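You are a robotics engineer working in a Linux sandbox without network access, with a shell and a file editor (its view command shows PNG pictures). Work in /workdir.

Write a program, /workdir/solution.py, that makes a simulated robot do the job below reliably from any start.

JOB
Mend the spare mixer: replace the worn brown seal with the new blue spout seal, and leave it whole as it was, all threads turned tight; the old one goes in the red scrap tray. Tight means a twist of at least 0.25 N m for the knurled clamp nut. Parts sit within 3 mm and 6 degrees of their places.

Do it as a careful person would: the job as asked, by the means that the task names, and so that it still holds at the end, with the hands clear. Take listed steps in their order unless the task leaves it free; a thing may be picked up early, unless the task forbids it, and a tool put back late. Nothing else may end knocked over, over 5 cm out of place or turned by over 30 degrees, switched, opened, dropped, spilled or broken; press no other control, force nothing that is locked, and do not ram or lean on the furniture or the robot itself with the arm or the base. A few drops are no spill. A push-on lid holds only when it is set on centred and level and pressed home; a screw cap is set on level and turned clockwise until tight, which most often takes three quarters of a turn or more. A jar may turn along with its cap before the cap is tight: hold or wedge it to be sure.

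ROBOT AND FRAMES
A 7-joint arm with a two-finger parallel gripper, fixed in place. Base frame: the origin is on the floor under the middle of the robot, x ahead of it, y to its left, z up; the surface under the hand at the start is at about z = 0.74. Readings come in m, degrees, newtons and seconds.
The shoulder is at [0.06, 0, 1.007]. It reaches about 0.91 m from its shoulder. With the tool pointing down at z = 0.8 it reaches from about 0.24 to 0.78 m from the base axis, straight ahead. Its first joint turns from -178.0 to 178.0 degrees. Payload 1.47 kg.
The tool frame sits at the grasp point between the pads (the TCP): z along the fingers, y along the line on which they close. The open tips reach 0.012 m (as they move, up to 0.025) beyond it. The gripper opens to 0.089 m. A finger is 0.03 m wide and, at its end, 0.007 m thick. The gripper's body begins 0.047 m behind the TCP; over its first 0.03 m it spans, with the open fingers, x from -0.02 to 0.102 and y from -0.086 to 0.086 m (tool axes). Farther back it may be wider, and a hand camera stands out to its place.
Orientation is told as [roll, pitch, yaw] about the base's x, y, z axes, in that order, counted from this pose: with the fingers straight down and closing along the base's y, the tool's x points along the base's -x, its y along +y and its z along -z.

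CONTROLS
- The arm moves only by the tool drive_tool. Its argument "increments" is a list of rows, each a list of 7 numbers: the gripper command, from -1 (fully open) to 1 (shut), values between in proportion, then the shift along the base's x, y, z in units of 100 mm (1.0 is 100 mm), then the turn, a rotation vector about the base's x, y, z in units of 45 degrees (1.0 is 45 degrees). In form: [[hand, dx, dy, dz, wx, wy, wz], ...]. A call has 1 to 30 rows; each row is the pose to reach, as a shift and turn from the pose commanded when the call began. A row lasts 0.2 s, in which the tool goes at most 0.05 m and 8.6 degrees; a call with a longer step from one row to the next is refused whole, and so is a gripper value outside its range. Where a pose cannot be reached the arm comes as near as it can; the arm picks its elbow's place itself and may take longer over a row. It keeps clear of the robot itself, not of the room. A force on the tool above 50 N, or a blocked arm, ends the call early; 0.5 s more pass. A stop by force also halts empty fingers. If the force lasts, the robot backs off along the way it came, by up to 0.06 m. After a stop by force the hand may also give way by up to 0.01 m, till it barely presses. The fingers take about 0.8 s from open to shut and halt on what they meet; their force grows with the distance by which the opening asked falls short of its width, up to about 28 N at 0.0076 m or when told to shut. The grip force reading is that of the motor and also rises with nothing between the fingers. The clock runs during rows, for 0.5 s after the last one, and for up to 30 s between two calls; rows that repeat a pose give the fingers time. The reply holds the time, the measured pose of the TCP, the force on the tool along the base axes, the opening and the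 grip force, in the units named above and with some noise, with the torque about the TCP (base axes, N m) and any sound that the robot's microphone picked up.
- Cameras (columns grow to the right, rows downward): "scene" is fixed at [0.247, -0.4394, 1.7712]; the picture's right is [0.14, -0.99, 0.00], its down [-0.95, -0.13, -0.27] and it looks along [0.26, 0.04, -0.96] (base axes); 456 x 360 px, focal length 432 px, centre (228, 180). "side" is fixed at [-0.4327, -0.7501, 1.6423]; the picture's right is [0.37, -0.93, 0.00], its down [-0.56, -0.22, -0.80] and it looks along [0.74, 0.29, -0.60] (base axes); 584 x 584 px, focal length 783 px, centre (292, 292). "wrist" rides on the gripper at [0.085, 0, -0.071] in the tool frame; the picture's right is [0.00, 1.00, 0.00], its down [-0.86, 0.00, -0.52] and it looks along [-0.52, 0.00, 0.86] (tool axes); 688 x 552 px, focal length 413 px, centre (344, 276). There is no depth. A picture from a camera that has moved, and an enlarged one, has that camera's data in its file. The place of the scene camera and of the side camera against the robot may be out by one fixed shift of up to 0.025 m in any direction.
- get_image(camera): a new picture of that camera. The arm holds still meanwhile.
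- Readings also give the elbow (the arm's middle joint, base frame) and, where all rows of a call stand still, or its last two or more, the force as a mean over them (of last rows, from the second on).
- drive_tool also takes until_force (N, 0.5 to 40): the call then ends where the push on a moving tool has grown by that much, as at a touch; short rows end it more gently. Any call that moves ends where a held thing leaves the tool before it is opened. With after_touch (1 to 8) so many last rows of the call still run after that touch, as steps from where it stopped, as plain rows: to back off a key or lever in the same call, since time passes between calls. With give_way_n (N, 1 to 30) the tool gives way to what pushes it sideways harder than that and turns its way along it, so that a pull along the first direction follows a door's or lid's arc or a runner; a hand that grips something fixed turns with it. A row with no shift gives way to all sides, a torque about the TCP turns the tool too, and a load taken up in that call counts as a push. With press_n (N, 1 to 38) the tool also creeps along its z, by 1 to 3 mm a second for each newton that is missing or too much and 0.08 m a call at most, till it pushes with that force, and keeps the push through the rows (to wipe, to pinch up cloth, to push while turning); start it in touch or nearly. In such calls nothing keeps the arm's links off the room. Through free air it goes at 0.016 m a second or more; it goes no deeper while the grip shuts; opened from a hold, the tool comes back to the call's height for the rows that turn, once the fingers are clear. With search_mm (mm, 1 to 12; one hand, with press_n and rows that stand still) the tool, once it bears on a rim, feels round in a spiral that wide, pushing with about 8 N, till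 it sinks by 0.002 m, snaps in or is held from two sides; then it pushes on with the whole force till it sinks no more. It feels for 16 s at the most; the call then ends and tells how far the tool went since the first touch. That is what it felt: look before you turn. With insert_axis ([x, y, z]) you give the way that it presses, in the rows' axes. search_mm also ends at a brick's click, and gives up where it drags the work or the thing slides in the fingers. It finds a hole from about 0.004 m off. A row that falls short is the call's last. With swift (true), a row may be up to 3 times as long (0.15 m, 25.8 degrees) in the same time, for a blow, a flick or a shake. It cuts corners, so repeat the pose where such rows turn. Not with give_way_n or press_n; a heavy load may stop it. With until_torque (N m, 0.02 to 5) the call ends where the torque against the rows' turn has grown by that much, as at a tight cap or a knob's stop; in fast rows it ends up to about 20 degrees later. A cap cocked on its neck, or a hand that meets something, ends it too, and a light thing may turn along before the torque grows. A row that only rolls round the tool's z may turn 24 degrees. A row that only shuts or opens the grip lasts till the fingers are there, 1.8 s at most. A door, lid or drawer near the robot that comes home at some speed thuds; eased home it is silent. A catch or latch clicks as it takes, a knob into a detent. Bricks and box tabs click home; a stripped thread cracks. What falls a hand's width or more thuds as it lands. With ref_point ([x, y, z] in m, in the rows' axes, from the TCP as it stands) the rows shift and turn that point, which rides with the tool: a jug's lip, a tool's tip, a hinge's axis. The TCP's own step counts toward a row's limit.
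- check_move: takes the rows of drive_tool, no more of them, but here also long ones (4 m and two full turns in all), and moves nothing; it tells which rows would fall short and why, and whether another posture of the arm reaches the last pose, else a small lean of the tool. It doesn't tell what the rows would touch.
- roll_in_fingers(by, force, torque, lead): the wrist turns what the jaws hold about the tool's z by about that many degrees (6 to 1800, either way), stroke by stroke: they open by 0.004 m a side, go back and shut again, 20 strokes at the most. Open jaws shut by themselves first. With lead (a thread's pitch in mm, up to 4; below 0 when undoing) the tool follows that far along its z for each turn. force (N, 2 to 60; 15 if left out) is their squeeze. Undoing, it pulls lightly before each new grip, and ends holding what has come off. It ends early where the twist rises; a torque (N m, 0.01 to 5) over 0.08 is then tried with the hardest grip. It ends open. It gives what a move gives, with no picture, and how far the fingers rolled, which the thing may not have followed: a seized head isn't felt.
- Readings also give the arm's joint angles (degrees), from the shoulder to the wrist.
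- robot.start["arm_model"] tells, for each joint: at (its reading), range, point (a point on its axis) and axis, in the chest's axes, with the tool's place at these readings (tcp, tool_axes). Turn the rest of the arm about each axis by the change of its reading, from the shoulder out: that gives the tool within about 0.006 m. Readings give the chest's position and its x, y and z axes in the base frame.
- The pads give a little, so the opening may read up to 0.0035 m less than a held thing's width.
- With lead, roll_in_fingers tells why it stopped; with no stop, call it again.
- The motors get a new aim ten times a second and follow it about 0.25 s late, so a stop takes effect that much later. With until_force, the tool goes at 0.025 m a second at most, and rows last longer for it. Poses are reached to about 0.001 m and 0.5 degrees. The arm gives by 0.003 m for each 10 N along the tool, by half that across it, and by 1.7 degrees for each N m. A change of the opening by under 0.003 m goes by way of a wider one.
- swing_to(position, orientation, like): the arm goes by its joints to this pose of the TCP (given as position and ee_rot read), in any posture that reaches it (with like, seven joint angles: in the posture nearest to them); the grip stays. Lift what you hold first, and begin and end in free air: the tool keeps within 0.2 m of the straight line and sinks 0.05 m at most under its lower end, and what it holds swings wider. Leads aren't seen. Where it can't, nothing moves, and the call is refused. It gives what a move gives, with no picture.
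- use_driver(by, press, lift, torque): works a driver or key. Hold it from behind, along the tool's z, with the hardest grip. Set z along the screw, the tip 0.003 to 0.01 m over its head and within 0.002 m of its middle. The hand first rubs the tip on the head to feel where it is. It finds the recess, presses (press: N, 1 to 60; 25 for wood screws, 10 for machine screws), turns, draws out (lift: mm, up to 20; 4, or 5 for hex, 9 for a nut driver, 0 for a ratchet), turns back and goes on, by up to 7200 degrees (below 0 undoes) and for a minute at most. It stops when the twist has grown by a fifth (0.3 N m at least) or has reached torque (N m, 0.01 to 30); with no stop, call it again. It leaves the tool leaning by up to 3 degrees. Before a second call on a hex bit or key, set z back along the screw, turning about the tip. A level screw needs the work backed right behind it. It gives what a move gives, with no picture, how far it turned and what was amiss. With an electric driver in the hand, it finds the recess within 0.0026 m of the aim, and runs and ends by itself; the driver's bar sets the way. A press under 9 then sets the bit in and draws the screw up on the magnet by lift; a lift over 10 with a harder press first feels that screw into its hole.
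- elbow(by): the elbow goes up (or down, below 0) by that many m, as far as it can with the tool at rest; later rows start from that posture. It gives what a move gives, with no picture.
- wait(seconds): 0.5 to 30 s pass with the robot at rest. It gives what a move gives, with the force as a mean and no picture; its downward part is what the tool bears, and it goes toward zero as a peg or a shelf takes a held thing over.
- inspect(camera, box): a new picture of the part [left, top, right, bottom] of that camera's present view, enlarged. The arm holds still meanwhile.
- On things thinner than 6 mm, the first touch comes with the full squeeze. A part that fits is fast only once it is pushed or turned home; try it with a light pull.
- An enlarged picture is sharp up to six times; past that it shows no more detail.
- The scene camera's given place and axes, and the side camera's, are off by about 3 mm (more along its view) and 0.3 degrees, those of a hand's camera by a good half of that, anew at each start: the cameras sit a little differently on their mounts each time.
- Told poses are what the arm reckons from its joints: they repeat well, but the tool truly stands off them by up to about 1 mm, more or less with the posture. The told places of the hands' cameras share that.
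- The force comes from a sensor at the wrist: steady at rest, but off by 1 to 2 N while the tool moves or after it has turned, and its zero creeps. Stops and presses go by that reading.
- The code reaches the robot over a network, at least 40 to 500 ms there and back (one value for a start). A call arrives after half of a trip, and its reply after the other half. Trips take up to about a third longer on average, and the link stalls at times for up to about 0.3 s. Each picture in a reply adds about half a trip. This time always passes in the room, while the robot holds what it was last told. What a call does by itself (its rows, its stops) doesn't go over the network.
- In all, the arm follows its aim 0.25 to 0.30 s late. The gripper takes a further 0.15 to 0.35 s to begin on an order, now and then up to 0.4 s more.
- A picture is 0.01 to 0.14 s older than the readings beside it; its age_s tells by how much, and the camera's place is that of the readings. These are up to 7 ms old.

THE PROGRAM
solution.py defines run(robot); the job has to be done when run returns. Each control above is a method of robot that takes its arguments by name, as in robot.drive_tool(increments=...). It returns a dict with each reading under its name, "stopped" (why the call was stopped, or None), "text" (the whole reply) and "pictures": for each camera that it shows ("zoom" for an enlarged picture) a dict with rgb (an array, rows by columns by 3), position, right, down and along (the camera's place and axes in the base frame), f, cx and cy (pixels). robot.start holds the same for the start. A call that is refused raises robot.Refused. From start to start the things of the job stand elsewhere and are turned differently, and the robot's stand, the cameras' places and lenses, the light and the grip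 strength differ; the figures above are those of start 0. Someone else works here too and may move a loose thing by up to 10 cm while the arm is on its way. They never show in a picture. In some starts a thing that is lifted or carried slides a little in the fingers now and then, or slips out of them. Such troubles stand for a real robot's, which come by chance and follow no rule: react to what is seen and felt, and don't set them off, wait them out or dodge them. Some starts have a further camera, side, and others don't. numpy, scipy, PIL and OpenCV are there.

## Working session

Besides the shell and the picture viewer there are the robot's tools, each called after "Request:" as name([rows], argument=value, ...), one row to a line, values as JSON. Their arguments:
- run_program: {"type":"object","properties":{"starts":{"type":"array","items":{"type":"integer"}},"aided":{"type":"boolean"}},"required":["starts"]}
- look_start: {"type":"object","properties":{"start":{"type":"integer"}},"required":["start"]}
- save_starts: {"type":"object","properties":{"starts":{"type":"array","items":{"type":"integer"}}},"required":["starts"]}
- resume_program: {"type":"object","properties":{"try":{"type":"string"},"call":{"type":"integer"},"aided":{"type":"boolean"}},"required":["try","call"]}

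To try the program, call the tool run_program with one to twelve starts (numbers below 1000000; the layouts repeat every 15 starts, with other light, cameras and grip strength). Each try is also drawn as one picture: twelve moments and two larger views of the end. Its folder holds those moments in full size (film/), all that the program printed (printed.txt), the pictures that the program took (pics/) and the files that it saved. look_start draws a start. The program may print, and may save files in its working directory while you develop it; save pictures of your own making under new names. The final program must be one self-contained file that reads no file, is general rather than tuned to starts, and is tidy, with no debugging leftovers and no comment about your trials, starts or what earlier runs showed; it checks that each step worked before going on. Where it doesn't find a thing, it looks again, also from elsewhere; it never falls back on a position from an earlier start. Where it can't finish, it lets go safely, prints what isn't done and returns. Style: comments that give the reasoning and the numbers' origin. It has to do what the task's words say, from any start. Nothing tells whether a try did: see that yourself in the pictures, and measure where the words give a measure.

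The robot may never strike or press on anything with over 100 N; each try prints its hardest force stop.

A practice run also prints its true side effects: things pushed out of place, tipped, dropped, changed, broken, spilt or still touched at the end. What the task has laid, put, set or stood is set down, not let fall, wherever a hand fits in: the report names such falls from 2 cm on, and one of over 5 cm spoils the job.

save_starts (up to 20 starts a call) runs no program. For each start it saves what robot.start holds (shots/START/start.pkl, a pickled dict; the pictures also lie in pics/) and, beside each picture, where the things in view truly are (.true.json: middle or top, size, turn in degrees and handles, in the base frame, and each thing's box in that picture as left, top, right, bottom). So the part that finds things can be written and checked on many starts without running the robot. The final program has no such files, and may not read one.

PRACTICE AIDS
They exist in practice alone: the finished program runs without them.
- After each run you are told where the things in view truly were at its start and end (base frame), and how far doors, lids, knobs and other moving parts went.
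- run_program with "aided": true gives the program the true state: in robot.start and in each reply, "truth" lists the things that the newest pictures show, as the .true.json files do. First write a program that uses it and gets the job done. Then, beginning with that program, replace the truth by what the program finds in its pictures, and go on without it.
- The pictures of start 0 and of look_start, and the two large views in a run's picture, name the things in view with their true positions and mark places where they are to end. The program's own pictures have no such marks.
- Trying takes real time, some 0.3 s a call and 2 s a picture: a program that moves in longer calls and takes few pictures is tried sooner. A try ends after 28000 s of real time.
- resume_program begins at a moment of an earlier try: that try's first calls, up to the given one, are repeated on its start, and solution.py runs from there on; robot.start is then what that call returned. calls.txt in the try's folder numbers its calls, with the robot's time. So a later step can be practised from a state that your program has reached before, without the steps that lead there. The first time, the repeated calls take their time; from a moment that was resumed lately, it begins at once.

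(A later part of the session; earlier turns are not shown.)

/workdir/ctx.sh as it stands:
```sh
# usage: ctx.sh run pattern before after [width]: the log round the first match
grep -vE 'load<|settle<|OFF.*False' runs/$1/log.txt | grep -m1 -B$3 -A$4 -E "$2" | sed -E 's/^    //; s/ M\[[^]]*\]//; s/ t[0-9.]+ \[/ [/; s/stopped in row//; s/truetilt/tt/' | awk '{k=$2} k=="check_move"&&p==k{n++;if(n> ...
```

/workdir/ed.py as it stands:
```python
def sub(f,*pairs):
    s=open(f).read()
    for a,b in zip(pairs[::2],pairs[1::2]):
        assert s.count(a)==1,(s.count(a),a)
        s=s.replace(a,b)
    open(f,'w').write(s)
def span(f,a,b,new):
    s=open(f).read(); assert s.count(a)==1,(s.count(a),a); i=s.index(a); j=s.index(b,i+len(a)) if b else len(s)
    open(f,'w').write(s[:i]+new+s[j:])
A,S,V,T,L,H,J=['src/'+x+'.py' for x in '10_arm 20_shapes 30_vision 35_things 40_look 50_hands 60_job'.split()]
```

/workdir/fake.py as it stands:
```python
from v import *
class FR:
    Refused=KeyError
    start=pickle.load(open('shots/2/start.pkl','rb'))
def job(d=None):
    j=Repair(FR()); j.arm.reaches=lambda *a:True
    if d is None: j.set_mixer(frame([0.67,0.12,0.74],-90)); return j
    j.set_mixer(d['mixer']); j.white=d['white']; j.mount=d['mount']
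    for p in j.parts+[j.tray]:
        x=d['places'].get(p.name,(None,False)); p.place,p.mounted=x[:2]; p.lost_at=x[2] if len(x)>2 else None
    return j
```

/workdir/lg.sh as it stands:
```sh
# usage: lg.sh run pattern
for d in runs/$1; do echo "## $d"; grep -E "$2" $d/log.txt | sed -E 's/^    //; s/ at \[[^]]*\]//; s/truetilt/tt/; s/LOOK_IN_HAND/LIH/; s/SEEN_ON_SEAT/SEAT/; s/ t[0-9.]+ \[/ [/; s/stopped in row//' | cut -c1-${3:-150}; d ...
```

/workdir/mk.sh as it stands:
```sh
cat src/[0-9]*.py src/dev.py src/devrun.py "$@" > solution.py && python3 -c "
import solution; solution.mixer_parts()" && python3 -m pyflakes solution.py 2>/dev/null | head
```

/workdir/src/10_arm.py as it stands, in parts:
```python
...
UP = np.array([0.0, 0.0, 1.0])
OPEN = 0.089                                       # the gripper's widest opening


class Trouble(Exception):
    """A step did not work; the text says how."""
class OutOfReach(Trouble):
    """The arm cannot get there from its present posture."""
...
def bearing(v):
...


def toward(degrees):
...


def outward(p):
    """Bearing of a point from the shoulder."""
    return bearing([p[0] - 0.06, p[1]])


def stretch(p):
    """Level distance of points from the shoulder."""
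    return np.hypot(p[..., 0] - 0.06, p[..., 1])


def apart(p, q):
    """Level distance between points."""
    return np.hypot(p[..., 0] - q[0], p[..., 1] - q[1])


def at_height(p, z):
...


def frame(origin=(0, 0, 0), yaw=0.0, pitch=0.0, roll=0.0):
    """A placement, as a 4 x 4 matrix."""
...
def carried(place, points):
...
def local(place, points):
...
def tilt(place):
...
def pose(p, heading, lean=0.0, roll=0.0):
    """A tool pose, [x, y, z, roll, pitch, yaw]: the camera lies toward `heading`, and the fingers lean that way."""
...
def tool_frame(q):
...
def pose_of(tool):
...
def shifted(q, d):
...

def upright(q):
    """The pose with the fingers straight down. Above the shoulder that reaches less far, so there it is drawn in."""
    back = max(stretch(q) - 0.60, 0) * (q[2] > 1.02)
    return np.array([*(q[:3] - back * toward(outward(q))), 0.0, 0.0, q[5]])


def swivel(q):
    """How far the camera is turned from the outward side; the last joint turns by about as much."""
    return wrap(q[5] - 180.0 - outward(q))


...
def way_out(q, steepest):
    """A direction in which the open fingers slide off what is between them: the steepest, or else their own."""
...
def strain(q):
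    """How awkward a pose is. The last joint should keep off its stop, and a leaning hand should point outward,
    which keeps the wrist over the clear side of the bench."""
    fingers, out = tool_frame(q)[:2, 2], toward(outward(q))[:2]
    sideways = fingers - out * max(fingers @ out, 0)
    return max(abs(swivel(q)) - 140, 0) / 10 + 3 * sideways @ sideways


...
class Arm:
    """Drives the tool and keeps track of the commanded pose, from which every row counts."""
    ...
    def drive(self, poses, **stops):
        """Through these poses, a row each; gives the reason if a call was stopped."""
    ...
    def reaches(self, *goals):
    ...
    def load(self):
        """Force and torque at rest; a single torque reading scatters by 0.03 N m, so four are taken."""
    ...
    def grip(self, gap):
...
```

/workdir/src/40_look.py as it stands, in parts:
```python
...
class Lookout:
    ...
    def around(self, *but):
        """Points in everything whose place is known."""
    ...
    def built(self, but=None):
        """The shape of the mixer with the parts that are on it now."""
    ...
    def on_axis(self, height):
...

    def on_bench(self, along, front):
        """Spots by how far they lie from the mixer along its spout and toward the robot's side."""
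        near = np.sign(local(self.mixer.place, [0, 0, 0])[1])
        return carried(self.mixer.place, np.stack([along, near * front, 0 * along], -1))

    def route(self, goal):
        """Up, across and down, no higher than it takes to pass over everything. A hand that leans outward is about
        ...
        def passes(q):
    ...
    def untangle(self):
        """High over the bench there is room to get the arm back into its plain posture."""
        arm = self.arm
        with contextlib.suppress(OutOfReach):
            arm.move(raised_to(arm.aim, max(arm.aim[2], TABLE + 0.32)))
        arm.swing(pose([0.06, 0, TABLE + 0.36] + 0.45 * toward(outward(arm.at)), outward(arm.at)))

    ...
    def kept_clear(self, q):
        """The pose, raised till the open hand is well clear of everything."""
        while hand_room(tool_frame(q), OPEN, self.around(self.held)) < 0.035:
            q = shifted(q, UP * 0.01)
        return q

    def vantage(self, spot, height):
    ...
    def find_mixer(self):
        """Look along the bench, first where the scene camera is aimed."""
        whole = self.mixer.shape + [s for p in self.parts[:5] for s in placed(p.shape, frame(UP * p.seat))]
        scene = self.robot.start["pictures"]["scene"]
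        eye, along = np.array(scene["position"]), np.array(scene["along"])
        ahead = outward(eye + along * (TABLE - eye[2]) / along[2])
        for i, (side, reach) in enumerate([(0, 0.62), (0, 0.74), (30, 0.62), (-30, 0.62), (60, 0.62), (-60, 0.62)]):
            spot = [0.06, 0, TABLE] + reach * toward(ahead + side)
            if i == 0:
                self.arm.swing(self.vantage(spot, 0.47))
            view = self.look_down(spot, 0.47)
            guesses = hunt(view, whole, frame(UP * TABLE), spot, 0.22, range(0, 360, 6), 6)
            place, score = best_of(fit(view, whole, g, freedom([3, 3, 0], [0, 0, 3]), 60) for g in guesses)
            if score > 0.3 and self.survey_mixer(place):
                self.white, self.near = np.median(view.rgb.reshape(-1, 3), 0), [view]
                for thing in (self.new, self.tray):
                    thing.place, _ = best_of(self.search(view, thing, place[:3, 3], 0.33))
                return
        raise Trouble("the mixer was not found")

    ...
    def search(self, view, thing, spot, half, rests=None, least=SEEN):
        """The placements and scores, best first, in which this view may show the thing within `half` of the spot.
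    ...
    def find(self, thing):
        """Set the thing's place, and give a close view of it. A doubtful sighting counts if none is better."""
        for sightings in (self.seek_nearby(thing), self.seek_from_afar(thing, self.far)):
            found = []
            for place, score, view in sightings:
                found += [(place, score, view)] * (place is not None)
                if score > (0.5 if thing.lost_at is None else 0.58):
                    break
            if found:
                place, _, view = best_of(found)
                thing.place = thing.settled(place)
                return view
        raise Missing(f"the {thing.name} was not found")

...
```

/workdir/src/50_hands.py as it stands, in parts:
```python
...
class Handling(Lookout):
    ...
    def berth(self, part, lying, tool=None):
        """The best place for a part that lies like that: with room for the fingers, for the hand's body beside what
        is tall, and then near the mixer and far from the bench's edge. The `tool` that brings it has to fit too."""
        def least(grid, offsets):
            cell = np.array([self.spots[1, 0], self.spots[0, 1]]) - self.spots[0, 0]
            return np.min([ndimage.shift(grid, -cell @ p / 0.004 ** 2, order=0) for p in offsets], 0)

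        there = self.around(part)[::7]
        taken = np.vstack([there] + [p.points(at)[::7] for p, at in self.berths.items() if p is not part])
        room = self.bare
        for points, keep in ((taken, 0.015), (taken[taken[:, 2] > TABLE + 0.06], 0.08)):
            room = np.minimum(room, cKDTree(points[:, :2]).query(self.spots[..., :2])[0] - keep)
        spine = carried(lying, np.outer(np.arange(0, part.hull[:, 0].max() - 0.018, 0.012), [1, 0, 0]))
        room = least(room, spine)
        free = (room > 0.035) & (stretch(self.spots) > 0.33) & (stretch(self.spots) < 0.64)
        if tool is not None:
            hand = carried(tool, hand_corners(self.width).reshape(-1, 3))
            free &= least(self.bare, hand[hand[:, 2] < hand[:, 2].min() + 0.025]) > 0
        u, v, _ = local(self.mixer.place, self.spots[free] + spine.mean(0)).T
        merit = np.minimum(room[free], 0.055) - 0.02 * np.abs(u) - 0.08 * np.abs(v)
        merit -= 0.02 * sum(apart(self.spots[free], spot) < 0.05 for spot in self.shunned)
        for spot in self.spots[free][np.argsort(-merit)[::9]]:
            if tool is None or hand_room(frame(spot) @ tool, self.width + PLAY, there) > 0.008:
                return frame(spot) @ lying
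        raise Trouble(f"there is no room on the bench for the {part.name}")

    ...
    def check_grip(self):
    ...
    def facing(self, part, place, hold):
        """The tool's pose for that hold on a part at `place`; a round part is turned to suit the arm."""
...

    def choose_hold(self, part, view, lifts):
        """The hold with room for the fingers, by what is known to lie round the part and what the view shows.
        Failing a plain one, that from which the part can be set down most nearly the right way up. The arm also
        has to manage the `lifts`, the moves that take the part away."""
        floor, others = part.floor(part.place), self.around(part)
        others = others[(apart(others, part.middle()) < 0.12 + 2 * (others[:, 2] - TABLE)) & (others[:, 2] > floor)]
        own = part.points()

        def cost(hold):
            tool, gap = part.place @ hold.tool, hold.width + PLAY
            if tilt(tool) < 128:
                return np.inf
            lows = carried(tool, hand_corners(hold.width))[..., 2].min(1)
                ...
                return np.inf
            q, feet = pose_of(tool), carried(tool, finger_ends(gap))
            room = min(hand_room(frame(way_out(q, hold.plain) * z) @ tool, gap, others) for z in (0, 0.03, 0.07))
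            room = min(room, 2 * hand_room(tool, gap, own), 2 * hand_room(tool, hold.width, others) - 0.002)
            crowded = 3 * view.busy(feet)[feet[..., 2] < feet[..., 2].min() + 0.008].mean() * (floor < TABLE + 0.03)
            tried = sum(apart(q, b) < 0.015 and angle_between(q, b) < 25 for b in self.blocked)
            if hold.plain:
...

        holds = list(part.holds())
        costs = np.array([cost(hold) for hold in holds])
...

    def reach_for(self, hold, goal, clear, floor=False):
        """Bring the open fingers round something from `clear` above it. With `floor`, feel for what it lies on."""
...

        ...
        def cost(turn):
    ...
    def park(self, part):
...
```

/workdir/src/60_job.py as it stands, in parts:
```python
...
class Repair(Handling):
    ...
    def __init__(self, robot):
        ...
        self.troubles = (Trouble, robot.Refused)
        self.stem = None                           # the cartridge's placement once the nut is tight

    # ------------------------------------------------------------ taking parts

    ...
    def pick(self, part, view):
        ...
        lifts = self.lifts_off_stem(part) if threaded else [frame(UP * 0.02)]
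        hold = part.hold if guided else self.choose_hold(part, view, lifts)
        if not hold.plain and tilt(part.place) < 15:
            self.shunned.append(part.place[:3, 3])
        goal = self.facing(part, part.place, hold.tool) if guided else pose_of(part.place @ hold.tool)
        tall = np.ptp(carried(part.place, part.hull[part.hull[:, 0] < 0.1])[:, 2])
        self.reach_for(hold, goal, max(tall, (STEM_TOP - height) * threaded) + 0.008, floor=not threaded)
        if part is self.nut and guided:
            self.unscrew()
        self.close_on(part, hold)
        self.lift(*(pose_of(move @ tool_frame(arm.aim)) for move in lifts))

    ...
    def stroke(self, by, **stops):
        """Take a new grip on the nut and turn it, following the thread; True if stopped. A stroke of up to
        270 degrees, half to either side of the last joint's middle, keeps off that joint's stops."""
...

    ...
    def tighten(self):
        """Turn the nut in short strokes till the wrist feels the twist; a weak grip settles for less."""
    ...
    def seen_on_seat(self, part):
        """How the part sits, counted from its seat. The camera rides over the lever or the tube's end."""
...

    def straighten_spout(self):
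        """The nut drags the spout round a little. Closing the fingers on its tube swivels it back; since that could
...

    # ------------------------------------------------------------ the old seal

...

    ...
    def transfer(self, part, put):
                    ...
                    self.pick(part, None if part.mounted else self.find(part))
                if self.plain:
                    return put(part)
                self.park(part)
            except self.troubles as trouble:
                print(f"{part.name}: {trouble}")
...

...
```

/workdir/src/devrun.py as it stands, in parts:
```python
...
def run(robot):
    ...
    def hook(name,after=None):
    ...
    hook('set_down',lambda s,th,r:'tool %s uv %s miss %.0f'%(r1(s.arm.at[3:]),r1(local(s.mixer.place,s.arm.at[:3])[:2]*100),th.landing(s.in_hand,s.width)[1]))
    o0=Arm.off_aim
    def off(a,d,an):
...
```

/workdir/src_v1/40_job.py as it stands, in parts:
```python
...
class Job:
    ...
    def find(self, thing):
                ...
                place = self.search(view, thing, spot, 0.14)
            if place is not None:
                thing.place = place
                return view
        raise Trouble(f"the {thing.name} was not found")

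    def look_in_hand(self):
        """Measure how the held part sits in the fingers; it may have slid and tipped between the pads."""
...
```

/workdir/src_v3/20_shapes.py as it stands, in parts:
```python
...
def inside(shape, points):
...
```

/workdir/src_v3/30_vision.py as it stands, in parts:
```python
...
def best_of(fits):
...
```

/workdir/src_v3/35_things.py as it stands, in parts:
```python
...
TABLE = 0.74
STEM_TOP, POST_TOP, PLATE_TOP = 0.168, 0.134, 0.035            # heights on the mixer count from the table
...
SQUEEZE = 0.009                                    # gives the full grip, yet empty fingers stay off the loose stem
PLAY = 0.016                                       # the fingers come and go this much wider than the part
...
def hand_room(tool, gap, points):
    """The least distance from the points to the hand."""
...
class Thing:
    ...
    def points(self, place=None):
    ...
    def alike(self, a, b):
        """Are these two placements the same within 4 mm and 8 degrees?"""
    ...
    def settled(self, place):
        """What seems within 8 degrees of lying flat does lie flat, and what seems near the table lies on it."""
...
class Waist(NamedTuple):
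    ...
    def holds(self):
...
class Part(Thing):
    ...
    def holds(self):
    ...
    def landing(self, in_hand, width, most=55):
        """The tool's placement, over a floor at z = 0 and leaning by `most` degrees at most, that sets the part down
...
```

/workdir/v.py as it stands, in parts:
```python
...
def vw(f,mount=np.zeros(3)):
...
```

```bash
cd /workdir; sh lg.sh '036_start*' 'PRINT|DROP|CHOOSE_HOLD|ASLANT|CRASH' 125 | sed 's/LOOK_ASLANT spout/AS/; s/CHOOSE_HOLD spout/CH/; s/ sc 0\...$//' | head -150
```

```text
## runs/036_start1
DROP spout [-0.006 -0.018  0.181]
AS tilt 173.7 yaw 107.8 ERR [-1.1 -0.8 0.3] tt 173 yaw -72.0 best 0.59
CH plain False w 0.049 tool [-7.8 -38.0 127.7] miss 87
PRINT spout: it slipped out of the fingers
AS tilt 173.5 yaw 102.3 ERR [-0.3 -1.2 0.4] tt 173 yaw -78.0 best 0.57
AS tilt 173.3 yaw 102.1 ERR [0.3 -1.7 -0.2] tt 173 yaw -78.0 best 0.57
AS tilt 6.5 yaw 47.6 ERR [-18.8 -63.1 19.1] tt 173 yaw -78.0 best 0.42
AS None true ([0.193, 0.514, 0.76], 173) best 0.00
AS tilt 173.3 yaw 102.1 ERR [0.4 -2.0 0.2] tt 173 yaw -78.0 best 0.58
AS tilt 173.4 yaw 102.2 ERR [-0.3 -1.2 -0.1] tt 173 yaw -78.0 best 0.54
AS tilt 173.4 yaw 102.2 ERR [-0.3 -1.2 0.5] tt 173 yaw -78.0 best 0.55
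AS tilt 173.3 yaw 102.1 ERR [0.3 -1.7 0.0] tt 173 yaw -78.0 best 0.57
AS tilt 173.3 yaw 102.1 ERR [0.5 -1.6 0.0] tt 173 yaw -78.0 best 0.56
AS tilt 173.5 yaw 102.2 ERR [-0.3 -1.3 0.7] tt 173 yaw -78.0 best 0.56
CH plain False w 0.049 tool [-7.9 -37.3 122.0] miss 87
PRINT spout: it slipped out of the fingers
AS tilt 91.7 yaw 92.9 ERR [-0.0 -1.1 0.5] tt 92 yaw -151.0 best 0.48
AS tilt 95.0 yaw 94.1 ERR [1.4 -1.6 0.2] tt 92 yaw -151.0 best 0.45
AS tilt 92.2 yaw 93.0 ERR [0.0 -1.2 0.1] tt 92 yaw -151.0 best 0.51
AS tilt 95.2 yaw 93.5 ERR [1.3 -1.4 -0.5] tt 92 yaw -151.0 best 0.47
AS tilt 95.4 yaw 94.2 ERR [0.7 -1.4 -0.9] tt 92 yaw -151.0 best 0.44
AS tilt 89.5 yaw 94.1 ERR [-0.1 1.2 11.4] tt 92 yaw -151.0 best 0.45
AS tilt 91.8 yaw 92.9 ERR [-0.1 -1.5 0.6] tt 92 yaw -151.0 best 0.49
AS tilt 95.2 yaw 94.1 ERR [1.6 -1.8 0.2] tt 92 yaw -151.0 best 0.46
CH plain False w 0.049 tool [11.3 -31.7 -92.4] miss 3
CH plain True w 0.021 tool [-0.0 10.0 -26.3] miss 0
DROP spout [-0.    -0.     0.169]
PRINT spout: the spout was not found
PRINT spout: the spout was not found
PRINT spout: the spout was not found
PRINT Could not take off the spout: the spout was not found.
PRINT Not done: take off the spout, measure the post, scrap the brown seal, fit the blue seal, fit the spout, fit the slide r
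## runs/036_start10
DROP spout [0.    0.    0.144]
AS tilt 79.8 yaw -10.8 ERR [2.8 2.1 -0.2] tt 80 yaw 31.0 best 0.64
CH plain False w 0.021 tool [-4.4 -22.5 96.7] miss 4
PRINT spout: it is not in the fingers
AS tilt 172.9 yaw -63.0 ERR [-1.4 0.5 1.7] tt 173 yaw 117.0 best 0.62
PRINT spout: it lies out of reach
AS tilt 172.8 yaw -63.0 ERR [-1.8 0.6 1.4] tt 173 yaw 117.0 best 0.62
PRINT spout: it lies out of reach
AS tilt 172.7 yaw -63.0 ERR [-1.7 0.5 1.7] tt 173 yaw 117.0 best 0.62
PRINT spout: it lies out of reach
AS tilt 172.8 yaw -63.0 ERR [-1.6 0.6 1.5] tt 173 yaw 117.0 best 0.62
PRINT spout: it lies out of reach
AS tilt 172.8 yaw -63.0 ERR [-1.7 0.8 1.6] tt 173 yaw 117.0 best 0.62
PRINT spout: it lies out of reach
AS tilt 172.8 yaw -63.0 ERR [-1.5 0.7 1.6] tt 173 yaw 117.0 best 0.62
PRINT spout: it lies out of reach
AS tilt 172.8 yaw -63.0 ERR [-1.6 0.7 1.7] tt 173 yaw 117.0 best 0.62
PRINT spout: it lies out of reach
AS tilt 172.8 yaw -63.0 ERR [-1.5 0.6 1.4] tt 173 yaw 117.0 best 0.62
PRINT spout: it lies out of reach
AS tilt 172.8 yaw -63.0 ERR [-1.4 0.8 1.6] tt 173 yaw 117.0 best 0.61
PRINT spout: it lies out of reach
AS tilt 172.8 yaw -63.0 ERR [-1.8 0.8 1.6] tt 173 yaw 117.0 best 0.62
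PRINT spout: it lies out of reach
AS tilt 172.8 yaw -63.0 ERR [-1.7 0.8 1.7] tt 173 yaw 117.0 best 0.63
PRINT spout: it lies out of reach
AS tilt 172.8 yaw -63.0 ERR [-1.7 0.8 1.7] tt 173 yaw 117.0 best 0.61
PRINT spout: it lies out of reach
AS tilt 172.9 yaw -63.0 ERR [-1.6 0.8 1.6] tt 173 yaw 117.0 best 0.62
PRINT spout: it lies out of reach
PRINT Could not take off the spout: it failed time after time.
PRINT Not done: take off the spout, measure the post, scrap the brown seal, fit the blue seal, fit the spout, fit the slide r
## runs/036_start11
DROP spout [0.    0.    0.168]
PRINT spout: the spout was not found
PRINT spout: the spout was not found
PRINT spout: the spout was not found
PRINT Could not take off the spout: the spout was not found.
PRINT Not done: take off the spout, measure the post, scrap the brown seal, fit the blue seal, fit the spout, fit the slide r
## runs/036_start13
PRINT handle: it slipped out of the fingers
LOOK_ASLANT handle None true ([0.712, -0.051, 0.755], 90) best 0.00
LOOK_ASLANT handle None true ([0.712, -0.051, 0.755], 90) best 0.00
LOOK_ASLANT handle None true ([0.712, -0.051, 0.755], 90) best 0.00
LOOK_ASLANT handle None true ([0.712, -0.051, 0.755], 90) best 0.00
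LOOK_ASLANT handle None true ([0.712, -0.051, 0.755], 90) best 0.00
LOOK_ASLANT handle None true ([0.712, -0.051, 0.755], 90) best 0.00
LOOK_ASLANT handle None true ([0.712, -0.051, 0.755], 90) best 0.00
LOOK_ASLANT handle None true ([0.712, -0.051, 0.755], 90) best 0.00
LOOK_ASLANT handle None true ([0.712, -0.051, 0.755], 90) best 0.00
LOOK_ASLANT handle None true ([0.712, -0.051, 0.755], 90) best 0.00
LOOK_ASLANT handle tilt 88.2 yaw 67.8 ERR [0.2 -0.5 -0.4] tt 90 yaw -22.0 best 0.53
LOOK_ASLANT handle tilt 90.5 yaw 66.8 ERR [-1.9 -0.3 -3.2] tt 90 yaw -22.0 best 0.55
LOOK_ASLANT handle tilt 88.1 yaw 68.0 ERR [0.3 -0.6 0.3] tt 90 yaw -22.0 best 0.53
LOOK_ASLANT handle tilt 90.4 yaw 66.7 ERR [-2.1 -0.1 -3.4] tt 90 yaw -22.0 best 0.55
LOOK_ASLANT handle None true ([0.712, -0.051, 0.755], 90) best 0.00
LOOK_ASLANT handle None true ([0.712, -0.051, 0.755], 90) best 0.00
LOOK_ASLANT handle tilt 88.3 yaw 68.0 ERR [0.3 -0.8 0.8] tt 90 yaw -22.0 best 0.55
LOOK_ASLANT handle tilt 90.5 yaw 66.6 ERR [-2.1 -0.1 -4.1] tt 90 yaw -22.0 best 0.57
CHOOSE_HOLD handle plain False w 0.04 tool [-14.2 -29.7 73.5] miss 5
PRINT handle: the fingers met something on the way down
LOOK_ASLANT handle None true ([0.712, -0.051, 0.755], 90) best 0.00
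LOOK_ASLANT handle None true ([0.712, -0.051, 0.755], 90) best 0.00
LOOK_ASLANT handle None true ([0.712, -0.051, 0.755], 90) best 0.00
LOOK_ASLANT handle None true ([0.712, -0.051, 0.755], 90) best 0.00
LOOK_ASLANT handle tilt 88.4 yaw 67.8 ERR [0.4 -0.4 -0.2] tt 90 yaw -22.0 best 0.55
LOOK_ASLANT handle tilt 85.8 yaw 66.5 ERR [-0.2 -2.2 -3.3] tt 90 yaw -22.0 best 0.54
LOOK_ASLANT handle None true ([0.712, -0.051, 0.755], 90) best 0.00
LOOK_ASLANT handle None true ([0.712, -0.051, 0.755], 90) best 0.00
LOOK_ASLANT handle tilt 87.9 yaw 68.0 ERR [0.3 -0.5 0.6] tt 90 yaw -22.0 best 0.50
LOOK_ASLANT handle tilt 90.3 yaw 66.9 ERR [-1.5 -0.5 -3.6] tt 90 yaw -22.0 best 0.53
LOOK_ASLANT handle None true ([0.712, -0.051, 0.755], 90) best 0.00
LOOK_ASLANT handle None true ([0.712, -0.051, 0.755], 90) best 0.00
LOOK_ASLANT handle None true ([0.712, -0.051, 0.755], 90) best 0.00
LOOK_ASLANT handle None true ([0.712, -0.051, 0.755], 90) best 0.00
LOOK_ASLANT handle tilt 88.0 yaw 67.9 ERR [0.3 -0.1 -0.2] tt 90 yaw -22.0 best 0.54
LOOK_ASLANT handle tilt 90.3 yaw 66.8 ERR [-1.6 -0.3 -3.7] tt 90 yaw -22.0 best 0.56
CHOOSE_HOLD handle plain False w 0.04 tool [16.4 29.2 -105.2] miss 25
PRINT handle: the fingers met something on the way down
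LOOK_ASLANT handle None true ([0.712, -0.051, 0.755], 90) best 0.00
LOOK_ASLANT handle None true ([0.712, -0.051, 0.755], 90) best 0.00
LOOK_ASLANT handle None true ([0.712, -0.051, 0.755], 90) best 0.00
LOOK_ASLANT handle None true ([0.712, -0.051, 0.755], 90) best 0.00
LOOK_ASLANT handle None true ([0.712, -0.051, 0.755], 90) best 0.00
LOOK_ASLANT handle None true ([0.712, -0.051, 0.755], 90) best 0.00
LOOK_ASLANT handle None true ([0.712, -0.051, 0.755], 90) best 0.00
LOOK_ASLANT handle None true ([0.712, -0.051, 0.755], 90) best 0.00
LOOK_ASLANT handle None true ([0.712, -0.051, 0.755], 90) best 0.00
LOOK_ASLANT handle None true ([0.712, -0.051, 0.755], 90) best 0.00
LOOK_ASLANT handle tilt 88.2 yaw 67.7 ERR [0.2 -0.3 -0.2] tt 90 yaw -22.0 best 0.47
LOOK_ASLANT handle tilt 92.3 yaw 70.5 ERR [2.0 -0.0 4.0] tt 90 yaw -22.0 best 0.45
LOOK_ASLANT handle None true ([0.712, -0.051, 0.755], 90) best 0.00
LOOK_ASLANT handle None true ([0.712, -0.051, 0.755], 90) best 0.00
LOOK_ASLANT handle tilt 87.7 yaw 67.9 ERR [0.3 -0.5 -0.7] tt 90 yaw -22.0 best 0.50
LOOK_ASLANT handle tilt 90.4 yaw 66.6 ERR [-1.9 -0.6 -4.9] tt 90 yaw -22.0 best 0.54
LOOK_ASLANT handle tilt 87.9 yaw 67.7 ERR [0.6 -0.4 -1.2] tt 90 yaw -22.0 best 0.50
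LOOK_ASLANT handle tilt 90.1 yaw 67.0 ERR [-1.3 -0.4 -3.2] tt 90 yaw -22.0 best 0.50
CHOOSE_HOLD handle plain False w 0.04 tool [-13.0 -0.4 66.5] miss 35
PRINT handle: the fingers met something on the way down
LOOK_ASLANT handle None true ([0.712, -0.051, 0.755], 90) best 0.00
LOOK_ASLANT handle None true ([0.712, -0.051, 0.755], 90) best 0.00
LOOK_ASLANT handle None true ([0.712, -0.051, 0.755], 90) best 0.00
LOOK_ASLANT handle None true ([0.712, -0.051, 0.755], 90) best 0.00
LOOK_ASLANT handle None true ([0.712, -0.051, 0.755], 90) best 0.00
LOOK_ASLANT handle None true ([0.712, -0.051, 0.755], 90) best 0.00
LOOK_ASLANT handle tilt 88.0 yaw 68.0 ERR [0.3 -0.5 0.5] tt 90 yaw -22.0 best 0.49
LOOK_ASLANT handle tilt 90.4 yaw 67.0 ERR [-1.6 -0.4 -4.1] tt 90 yaw -22.0 best 0.52
LOOK_ASLANT handle None true ([0.712, -0.051, 0.755], 90) best 0.00
LOOK_ASLANT handle None true ([0.712, -0.051, 0.755], 90) best 0.00
LOOK_ASLANT handle None true ([0.712, -0.051, 0.755], 90) best 0.00
LOOK_ASLANT handle None true ([0.712, -0.051, 0.755], 90) best 0.00
LOOK_ASLANT handle tilt 88.1 yaw 67.9 ERR [0.0 -0.5 0.4] tt 90 yaw -22.0 best 0.49
LOOK_ASLANT handle tilt 90.0 yaw 66.8 ERR [-1.5 -0.4 -3.4] tt 90 yaw -22.0 best 0.53
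CHOOSE_HOLD handle plain False w 0.04 tool [15.9 -19.3 61.5] miss 15
PRINT handle: the fingers met something on the way down
LOOK_ASLANT handle None true ([0.712, -0.051, 0.755], 90) best 0.00
```

View /workdir/runs/036_start13/film.png

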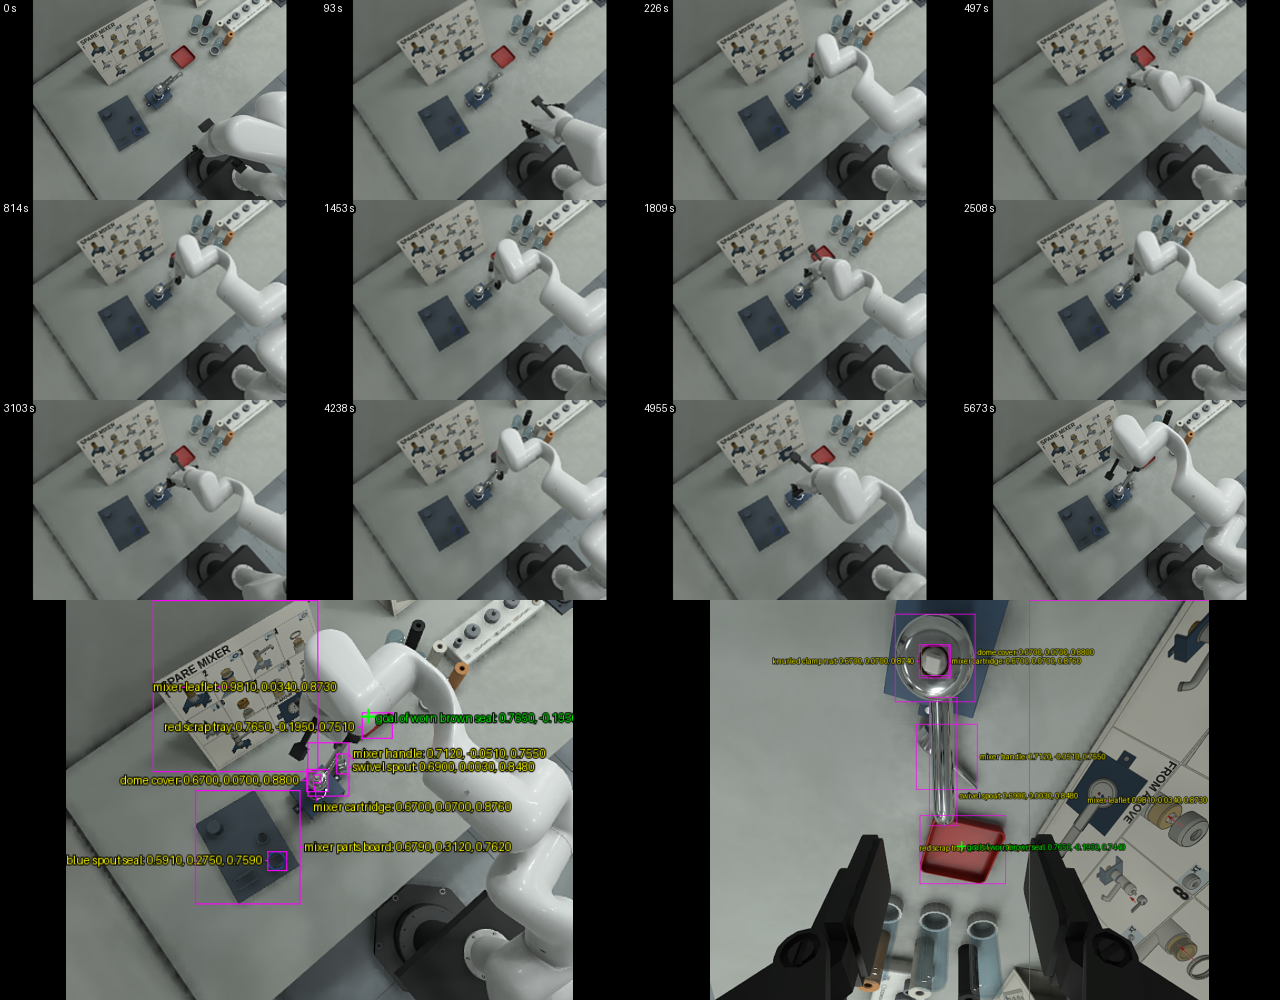

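```bash
cd /workdir && sh ctx.sh 036_start10 'PRINT spout: it is not' 7 1 190; sh ctx.sh 036_start11 '^156 ' 0 4 260;  sh ctx.sh 036_start1 'PRINT spout: it slipped' 6 0 190; cat runs/036_start*/log.txt | grep OFF | python3 -c "
import sys,re,numpy as np
a=np.array([[float(x) for x in re.findall(r'-?\d+\.\d',l)] for l in sys.stdin]); n=np.linalg.norm(a[:,:3],axis=1)
print(len(a),np.percentile(n,[50,90,99,99.7]),np.percentile(a[:,3],[50,90,99]),(n>2).sum())"; grep -c 'settle<' runs/036_start2/log.txt; grep -c OFF runs/036_start2/log.txt; grep -c 'OFF.*True' runs/036_start*/log.txt; python3 -c "
import pickle;s=pickle.load(open('shots/2/start.pkl','rb'));print(s['arm_model'])"
```

```text
152 check_move 'every row is in reach'
CHOOSE_HOLD spout plain False w 0.021 tool [-4.4 -22.5 96.7] miss 4 sc 0.00
153 arrive<go<reach_for [0.6336,0.0872,0.9419] [-4.7,-22.5,97.0] F[0.0,0.1,0.5] g0.0368/0.0 J[21,-9,97,29,64,70] 
154 arrive<go<reach_for [0.6332,0.0861,0.9257] [-4.5,-22.5,96.9] F[-0.31,0.25,0.21] g0.0368/0.1 J[22,-9,98,30,62,69] 
156 feel<reach_for<pick [0.6358,0.1135,0.862] [-4.5,-22.5,96.9] F[0.3,-0.1,0.1] g0.0368/0.0 J[27,-9,101,34,54,67] 
157 reach_for<pick<park_spout [0.6358,0.1132,0.8618] [-4.5,-22.5,96.9] F[0.25,-0.02,0.05] g0.0368/0.1 J[27,-9,101,34,54,67] 
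158 grip<close_on<pick [0.6358,0.1132,0.8618] [-4.5,-22.5,96.9] F[0.26,0.01,0.07] g0.012/0.0 J[27,-9,101,34,54,67] 
PRINT spout: it is not in the fingers
159 recover<park_spout [0.6358,0.1132,0.8618] [-4.5,-22.5,96.9] F[0.31,0.07,0.09] g0.012/0.1 J[27,-9,101,34,54,67] 
156 get_image find-spout
SEARCH spout at [0.8561, -0.296, 0.782] tilt 173.2 yaw -65.9 ERR [2.3 0.9 -1.0] tt 173 yaw 115.0 all 173:0.62 6:0.49 83:0.43 171:0.42 17:0.41 sc 0.62
157 arrive<go<go_to_look [0.7051,-0.2836,0.9588] [0.1,2.4,156.0] F[-0.1,0.0,-0.6] g0.0888/0.1 J[62,-14,25,12,92,-2] ['out of reach,approached as far as the arm can: row 10 (row 10: the arm is stretched; short by 0.005 m and 7.0 degrees)']
  ! look_aslant scores []
159 arrive<go<go_to_look [0.6902,-0.2976,0.9594] [-0.2,48.0,154.5] F[0.57,0.68,-2.11] g0.0888/0.1 J[24,-4,110,22,-2,-18] 
162 reach_for<pick<park_spout [0.1342,0.4807,0.8009] [-7.7,-38.0,127.7] F[0.1,0.2,-0.1] g0.0644/0.1 J[13,10,137,96,20,42] 
163 grip<close_on<pick [0.1343,0.4807,0.801] [-7.8,-38.0,127.8] F[0.29,0.02,0.04] g0.0479/22.7 J[13,10,137,96,20,42] 
164 lift<pick<park_spout [0.134,0.4809,0.8208] [-7.3,-38.0,127.5] F[-0.3,-0.1,-2.3] g0.0479/23.2 J[10,10,138,90,21,49] 
165 check_move 'every row is in reach'
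166 arrive<go<set_down [0.1336,0.4807,0.882] [-1.7,-7.3,128.0] F[-0.4,-0.9,0.1] g0.0396/0.0 J[6,10,127,5,41,128] [' 10: the held thing left the tool; the commanded pose is now the measured o
  ! set_down scores []
PRINT spout: it slipped out of the fingers
976 [0.53851648 0.96695052 1.99225753 3.55201253] [0.2 0.4 0.5] 10
60
60
runs/036_start1/log.txt:0
runs/036_start10/log.txt:0
runs/036_start11/log.txt:0
runs/036_start13/log.txt:10
runs/036_start2/log.txt:0
runs/036_start5/log.txt:0
runs/036_start6/log.txt:0
runs/036_start9/log.txt:0
{'at': [-36.16, -10.46, -3.03, 98.45, -0.6, 91.83, 140.77], 'range': [[-175.0, 175.0], [-116.0, 118.0], [-175.0, 175.0], [-3.0, 181.0], [-175.0, 175.0], [-95.0, 178.0], [-175.0, 175.0]], 'point': [[0.06, 0.0, 0.0], [0.06, 0.0, 0.0], [0.0171, 0.0314, 0.2881], [0.057, -0.0013, 0.2976], [0.3199, -0.2163, 0.387], [0.3199, -0.2163, 0.387], [0.379, -0.2645, 0.2902]], 'axis': [[0.0, 0.0, 1.0], [0.5901, 0.8073, 0.0], [-0.1466, 0.1071, 0.9834], [0.6312, 0.7756, 0.0096], [0.7749, -0.6311, 0.0348], [0.6315, 0.7754, -0.0009], [0.0016, -0.0024, -1.0]], 'slides': [False, False, False, False, False, False, False], 'tcp': [0.3792, -0.2649, 0.1404], 'tool_axes': [[-1.0, -0.0012, -0.0016], [-0.0012, 1.0, -0.0024], [0.0016, -0.0024, -1.0]]}
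```

```bash
cd /workdir && cat > e3.py <<'EOF'
from ed import *
sub(A,'''OPEN = 0.089                                       # the gripper's widest opening
''','''SHOULDER = np.array([0.06, 0.0, 1.007])
OPEN = 0.089                                       # the gripper's widest opening
''',
'''    return bearing([p[0] - 0.06, p[1]])


def stretch(p):
    """Level distance of points from the shoulder."""
    return np.hypot(p[..., 0] - 0.06, p[..., 1])


def apart(p, q):
    """Level distance between points."""
    return np.hypot(p[..., 0] - q[0], p[..., 1] - q[1])
''','''    return bearing(p[:2] - SHOULDER[:2])


def apart(p, q):
    """Level distance between points."""
    return np.hypot(p[..., 0] - q[0], p[..., 1] - q[1])


def stretch(p):
    return apart(p, SHOULDER)
''')
span(A,'def upright(q):','def swivel(q)','''def overreach(q):
    """How much too far out a pose lies. By the arm's model, the wrist is 0.247 m behind the TCP and 0.076 m off the
    tool's axis, and it gets 0.65 m from the shoulder; a centimetre of that is kept in hand."""
    x, y, z = local(tool_frame(q), SHOULDER)
    return max(np.hypot(np.hypot(x, y) - 0.076, z + 0.247) - 0.64, 0)


def drawn_in(q):
    """The pose, moved toward the shoulder till the arm reaches it."""
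    while overreach(q) and stretch(q) > 0.3:
        q = shifted(q, -0.004 * toward(outward(q)))
    return q


def upright(q):
    """The pose with the fingers straight down."""
    return drawn_in(np.array([*q[:3], 0.0, 0.0, q[5]]))


''')
sub(A,'''    return max(abs(swivel(q)) - 140, 0) / 10 + 3 * sideways @ sideways''','''    return max(abs(swivel(q)) - 140, 0) / 10 + 3 * sideways @ sideways + 1000 * overreach(q)''')
sub(L,'[0.06, 0, TABLE + 0.36] + 0.45','at_height(SHOULDER, TABLE + 0.36) + 0.45','[0.06, 0, TABLE] + reach','at_height(SHOULDER, TABLE) + reach',
'''        """The pose, raised till the open hand is well clear of everything."""
        while hand_room(tool_frame(q), OPEN, self.around(self.held)) < 0.035:
            q = shifted(q, UP * 0.01)
        return q
''','''        """The pose, brought within reach and raised till the open hand is well clear of everything."""
        while hand_room(tool_frame(drawn_in(q)), OPEN, self.around(self.held)) < 0.035:
            q = shifted(q, UP * 0.01)
        return drawn_in(q)
''',
'''        """Set the thing's place, and give a close view of it. A doubtful sighting counts if none is better."""
''','''        """Set the thing's place, and give a close view of it. A fallen thing takes a clearer sighting, or two that
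        agree; a doubtful one counts if none is better."""
''',
'''                found += [(place, score, view)] * (place is not None)
                if score > (0.5 if thing.lost_at is None else 0.58):
                    break
''','''                if place is not None:
                    agreed = any(thing.alike(place, other) and score + more > 0.92 for other, more, _ in found)
                    found.append((place, score, view))
                    if agreed or score > (0.5 if thing.lost_at is None else 0.58):
                        break
''',
'''    def on_bench(self, along, front):
        """Spots by how far they lie from the mixer along its spout and toward the robot's side."""
        near = np.sign(local(self.mixer.place, [0, 0, 0])[1])
        return carried(self.mixer.place, np.stack([along, near * front, 0 * along], -1))
''','''    def near_side(self):
        """1 if the robot stands to the left of the spout, -1 if to its right."""
        return np.sign(local(self.mixer.place, SHOULDER)[1])

    def on_bench(self, along, front):
        """Spots by how far they lie from the mixer along its spout and toward the robot's side."""
        return carried(self.mixer.place, np.stack([along, self.near_side() * front, 0 * along], -1))
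''')
sub(H,'''        there = self.around(part)[::7]
        taken = np.vstack([there] + [p.points(at)[::7] for p, at in self.berths.items() if p is not part])
''','''        there, kept = self.around(part)[::7], [*self.berths.items(), (self.spout, self.on_axis(self.spout.seat))]
        taken = np.vstack([there] + [p.points(at)[::7] for p, at in kept if p is not part])
''',
'def choose_hold(self, part, view, lifts):','def choose_hold(self, part, view, clear, lifts):',
'''most nearly the right way up. The arm also
        has to manage the `lifts`, the moves that take the part away."""''','''most nearly the right way up. The hand has
        to pass the mixer, down to `clear` over the hold and on from there, and the arm has to manage the `lifts`,
        the moves that take the part away."""''',
'''        own = part.points()
''','''        own, fixed = part.points(), others[inside(self.built(part), others)]
''',
'''            room = min(hand_room(frame(way_out(q, hold.plain) * z) @ tool, gap, others) for z in (0, 0.03, 0.07))
            room = min(room, 2 * hand_room(tool, gap, own), 2 * hand_room(tool, hold.width, others) - 0.002)
''','''            room = 2 * hand_room(tool, hold.width, others) - 0.002
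            for on_way in (frame(way_out(q, hold.plain) * z) @ tool for z in (0, 0.03, 0.07)):
                room = min(room, hand_room(on_way, gap, others), 2 * hand_room(on_way, gap, own))
''')
span(H,'        holds = list(part.holds())','    def reach_for','''        def passes(hold):
            tool = part.place @ hold.tool
            out = way_out(pose_of(tool), hold.plain)
            return all(hand_room(frame(UP * z + (out - UP) * min(z, clear)) @ tool, hold.width + PLAY, fixed) > 0.001
                       for z in np.arange(0, STEM_TOP, 0.012))

        costs = sorted(((cost(hold), hold) for hold in part.holds()), key=lambda pair: pair[0])
        for hold in itertools.islice((hold for c, hold in costs if c < 50 and passes(hold)), 20):
            goal, *away = (pose_of(move @ part.place @ hold.tool) for move in (frame(), *lifts))
            if self.arm.reaches(*self.route(shifted(goal, way_out(goal, hold.plain) * clear)), goal, *away):
                return hold
        raise OutOfReach("the hand cannot get at it")

''')
sub(J,'''        self.stem = None                           # the cartridge's placement once the nut is tight
''','''        self.stem = None                           # the cartridge's placement once the nut is tight
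        self.aside = False                         # the spout has been swivelled out of the way
''',
'''        hold = part.hold if guided else self.choose_hold(part, view, lifts)
''','''        tall = np.ptp(carried(part.place, part.hull[part.hull[:, 0] < 0.1])[:, 2])
        clear = max(tall, (STEM_TOP - height) * threaded) + 0.008
        if not threaded and self.under_spout(part):
            self.swivel_spout(150 * self.near_side())
        hold = part.hold if guided else self.choose_hold(part, view, clear, lifts)
''',
'''        tall = np.ptp(carried(part.place, part.hull[part.hull[:, 0] < 0.1])[:, 2])
        self.reach_for(hold, goal, max(tall, (STEM_TOP - height) * threaded) + 0.008, floor=not threaded)
''','''        self.reach_for(hold, goal, clear, floor=not threaded)
''',
'''                if self.plain:
                    return put(part)
                self.park(part)
''','''                if self.plain and not self.aside:
                    return put(part)
                self.park(part)
                if self.aside:
                    self.swivel_spout(0)
''','following the thread; True if stopped','following the thread; true if stopped')
span(J,'    def straighten_spout(self):','    # ------------------------------------------------------------ the old seal','''    # ------------------------------------------------------------ swivelling the spout

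    def under_spout(self, part):
        """The hand's body needs 7 cm beside the tube to get down to the bench."""
        tube = carried(self.mixer.place, np.outer(np.arange(0.06, 0.17, 0.02), [1, 0, 0]))
        return self.spout.mounted and not self.aside and apart(tube, part.place[:3, 3]).min() < 0.07

    def swivel_spout(self, turn):
        """Bring the spout to `turn` degrees from its place. The fingers lead its tube loosely, so that nothing binds,
        and then close on it, which centres it. That could ease the tightened nut, so its twist is tried again."""
        arm, spout, nut = self.arm, self.spout, self.nut
        seat, tool = self.on_axis(spout.seat), tool_frame(pose([0.11, 0, 0.057], 180))
        now = bearing(local(seat, carried(spout.place, [1, 0, 0])))
        way = [pose_of(seat @ frame(yaw=yaw) @ tool) for yaw in np.linspace(now, turn, int(abs(turn - now) / 5) + 1)]
        self.reach_for(spout.hold, way[0], 0.04)
        arm.grip(self.width + 0.004)
        stopped = arm.drive(way[1:], until_force=15)
        spout.place, self.aside = seat @ frame(yaw=arm.aim[5] - 180 - self.heading), bool(turn or stopped)
        if stopped:
            raise Trouble("the spout does not swivel")
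        arm.grip(self.width - SQUEEZE)
        self.check_grip()
        arm.grip(self.width + PLAY)
        if not turn and self.new.mounted and nut.mounted and not self.dome.mounted:
            self.reach_for(nut.hold, self.facing(nut, nut.place, nut.hold.tool), 0.055)
            self.tighten()

    def straighten_spout(self):
        """Tightening the nut drags the spout round a little."""
        if abs(bearing(self.seen_on_seat(self.spout)[:, 0])) > 1.2:            # 1.5 mm at the spout's middle
            self.swivel_spout(0)

''')
sub('src/devrun.py',"    o0=Arm.off_aim","    hook('swivel_spout',lambda s,th,r:' '.join('%s %s'%(k[:9],robot.T.get(k,{}).get('yaw')) for k in ('swivel spout','slide ring','knurled clamp nut','dome cover','mixer cartridge')))\n    o0=Arm.off_aim")
EOF
python3 e3.py && awk 'length>120 {print FILENAME": "FNR}' src/[0-9]*.py; cat > t_sp3.py <<'EOF'
from fake import *
for f,name in (('036_start11/p156','spout'),('036_start6/p263','spout'),('036_start10/p*find-spout','spout'),('036_start13/p*find-handle','handle')):
    for g in sorted(glob.glob('runs/'+f+'*.pkl'))[:12]:
        v=vw(g); j=job(v.d); part=getattr(j,name); c=np.array(v.d['T'][{'spout':'swivel spout','handle':'mixer handle'}[name]]['centre'])
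        if v.eye[2]>1.1 or apart(c,v.eye)>0.15: continue
        p,s=best_of(j.search(v,part,c,0.02))
        if s>0.45: break
    part.place=part.settled(p); j.arm.aim=np.array(v.d['at']); j.arm.reaches=lambda *g:max(overreach(q) for q in g)<0.008
    print(g,round(s,2),round(tilt(p)),round(stretch(p[:3,3]),3),np.round(local(j.mixer.place,p[:3,3]),3),j.under_spout(part))
    if j.under_spout(part): j.spout.place=j.spout.place@frame(yaw=150*j.near_side())
    t=time.time()
    try:
        h=j.choose_hold(part,v,0.055,[frame(UP*0.02)]); print('  ',h.width,h.plain,np.round(pose_of(part.place@h.tool),2).tolist(),round(part.landing(np.linalg.inv(h.tool),h.width)[1]),round(time.time()-t))
    except Trouble as e: print(e)
EOF
python3 t_sp3.py
```

```text
runs/036_start11/p156_find-spout.pkl 0.62 173 0.849 [-0.076  0.145  0.042] False
the hand cannot get at it
runs/036_start6/p263_find-spout.pkl 0.48 95 0.804 [-0.045  0.146  0.026] False
   0.021 False [0.7, 0.4, 0.78, -20.24, 28.19, -128.11] 30 5
runs/036_start10/p165_find-spout.pkl 0.6 173 0.739 [0.061 0.171 0.043] False
   0.049 False [0.78, 0.12, 0.8, 9.03, 37.62, 137.48] 104 4
runs/036_start13/p044_find-handle.pkl 0.49 92 0.631 [0.092 0.02  0.018] True
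   0.04 False [0.69, -0.03, 0.78, 11.08, -11.45, 65.09] 40 3
```

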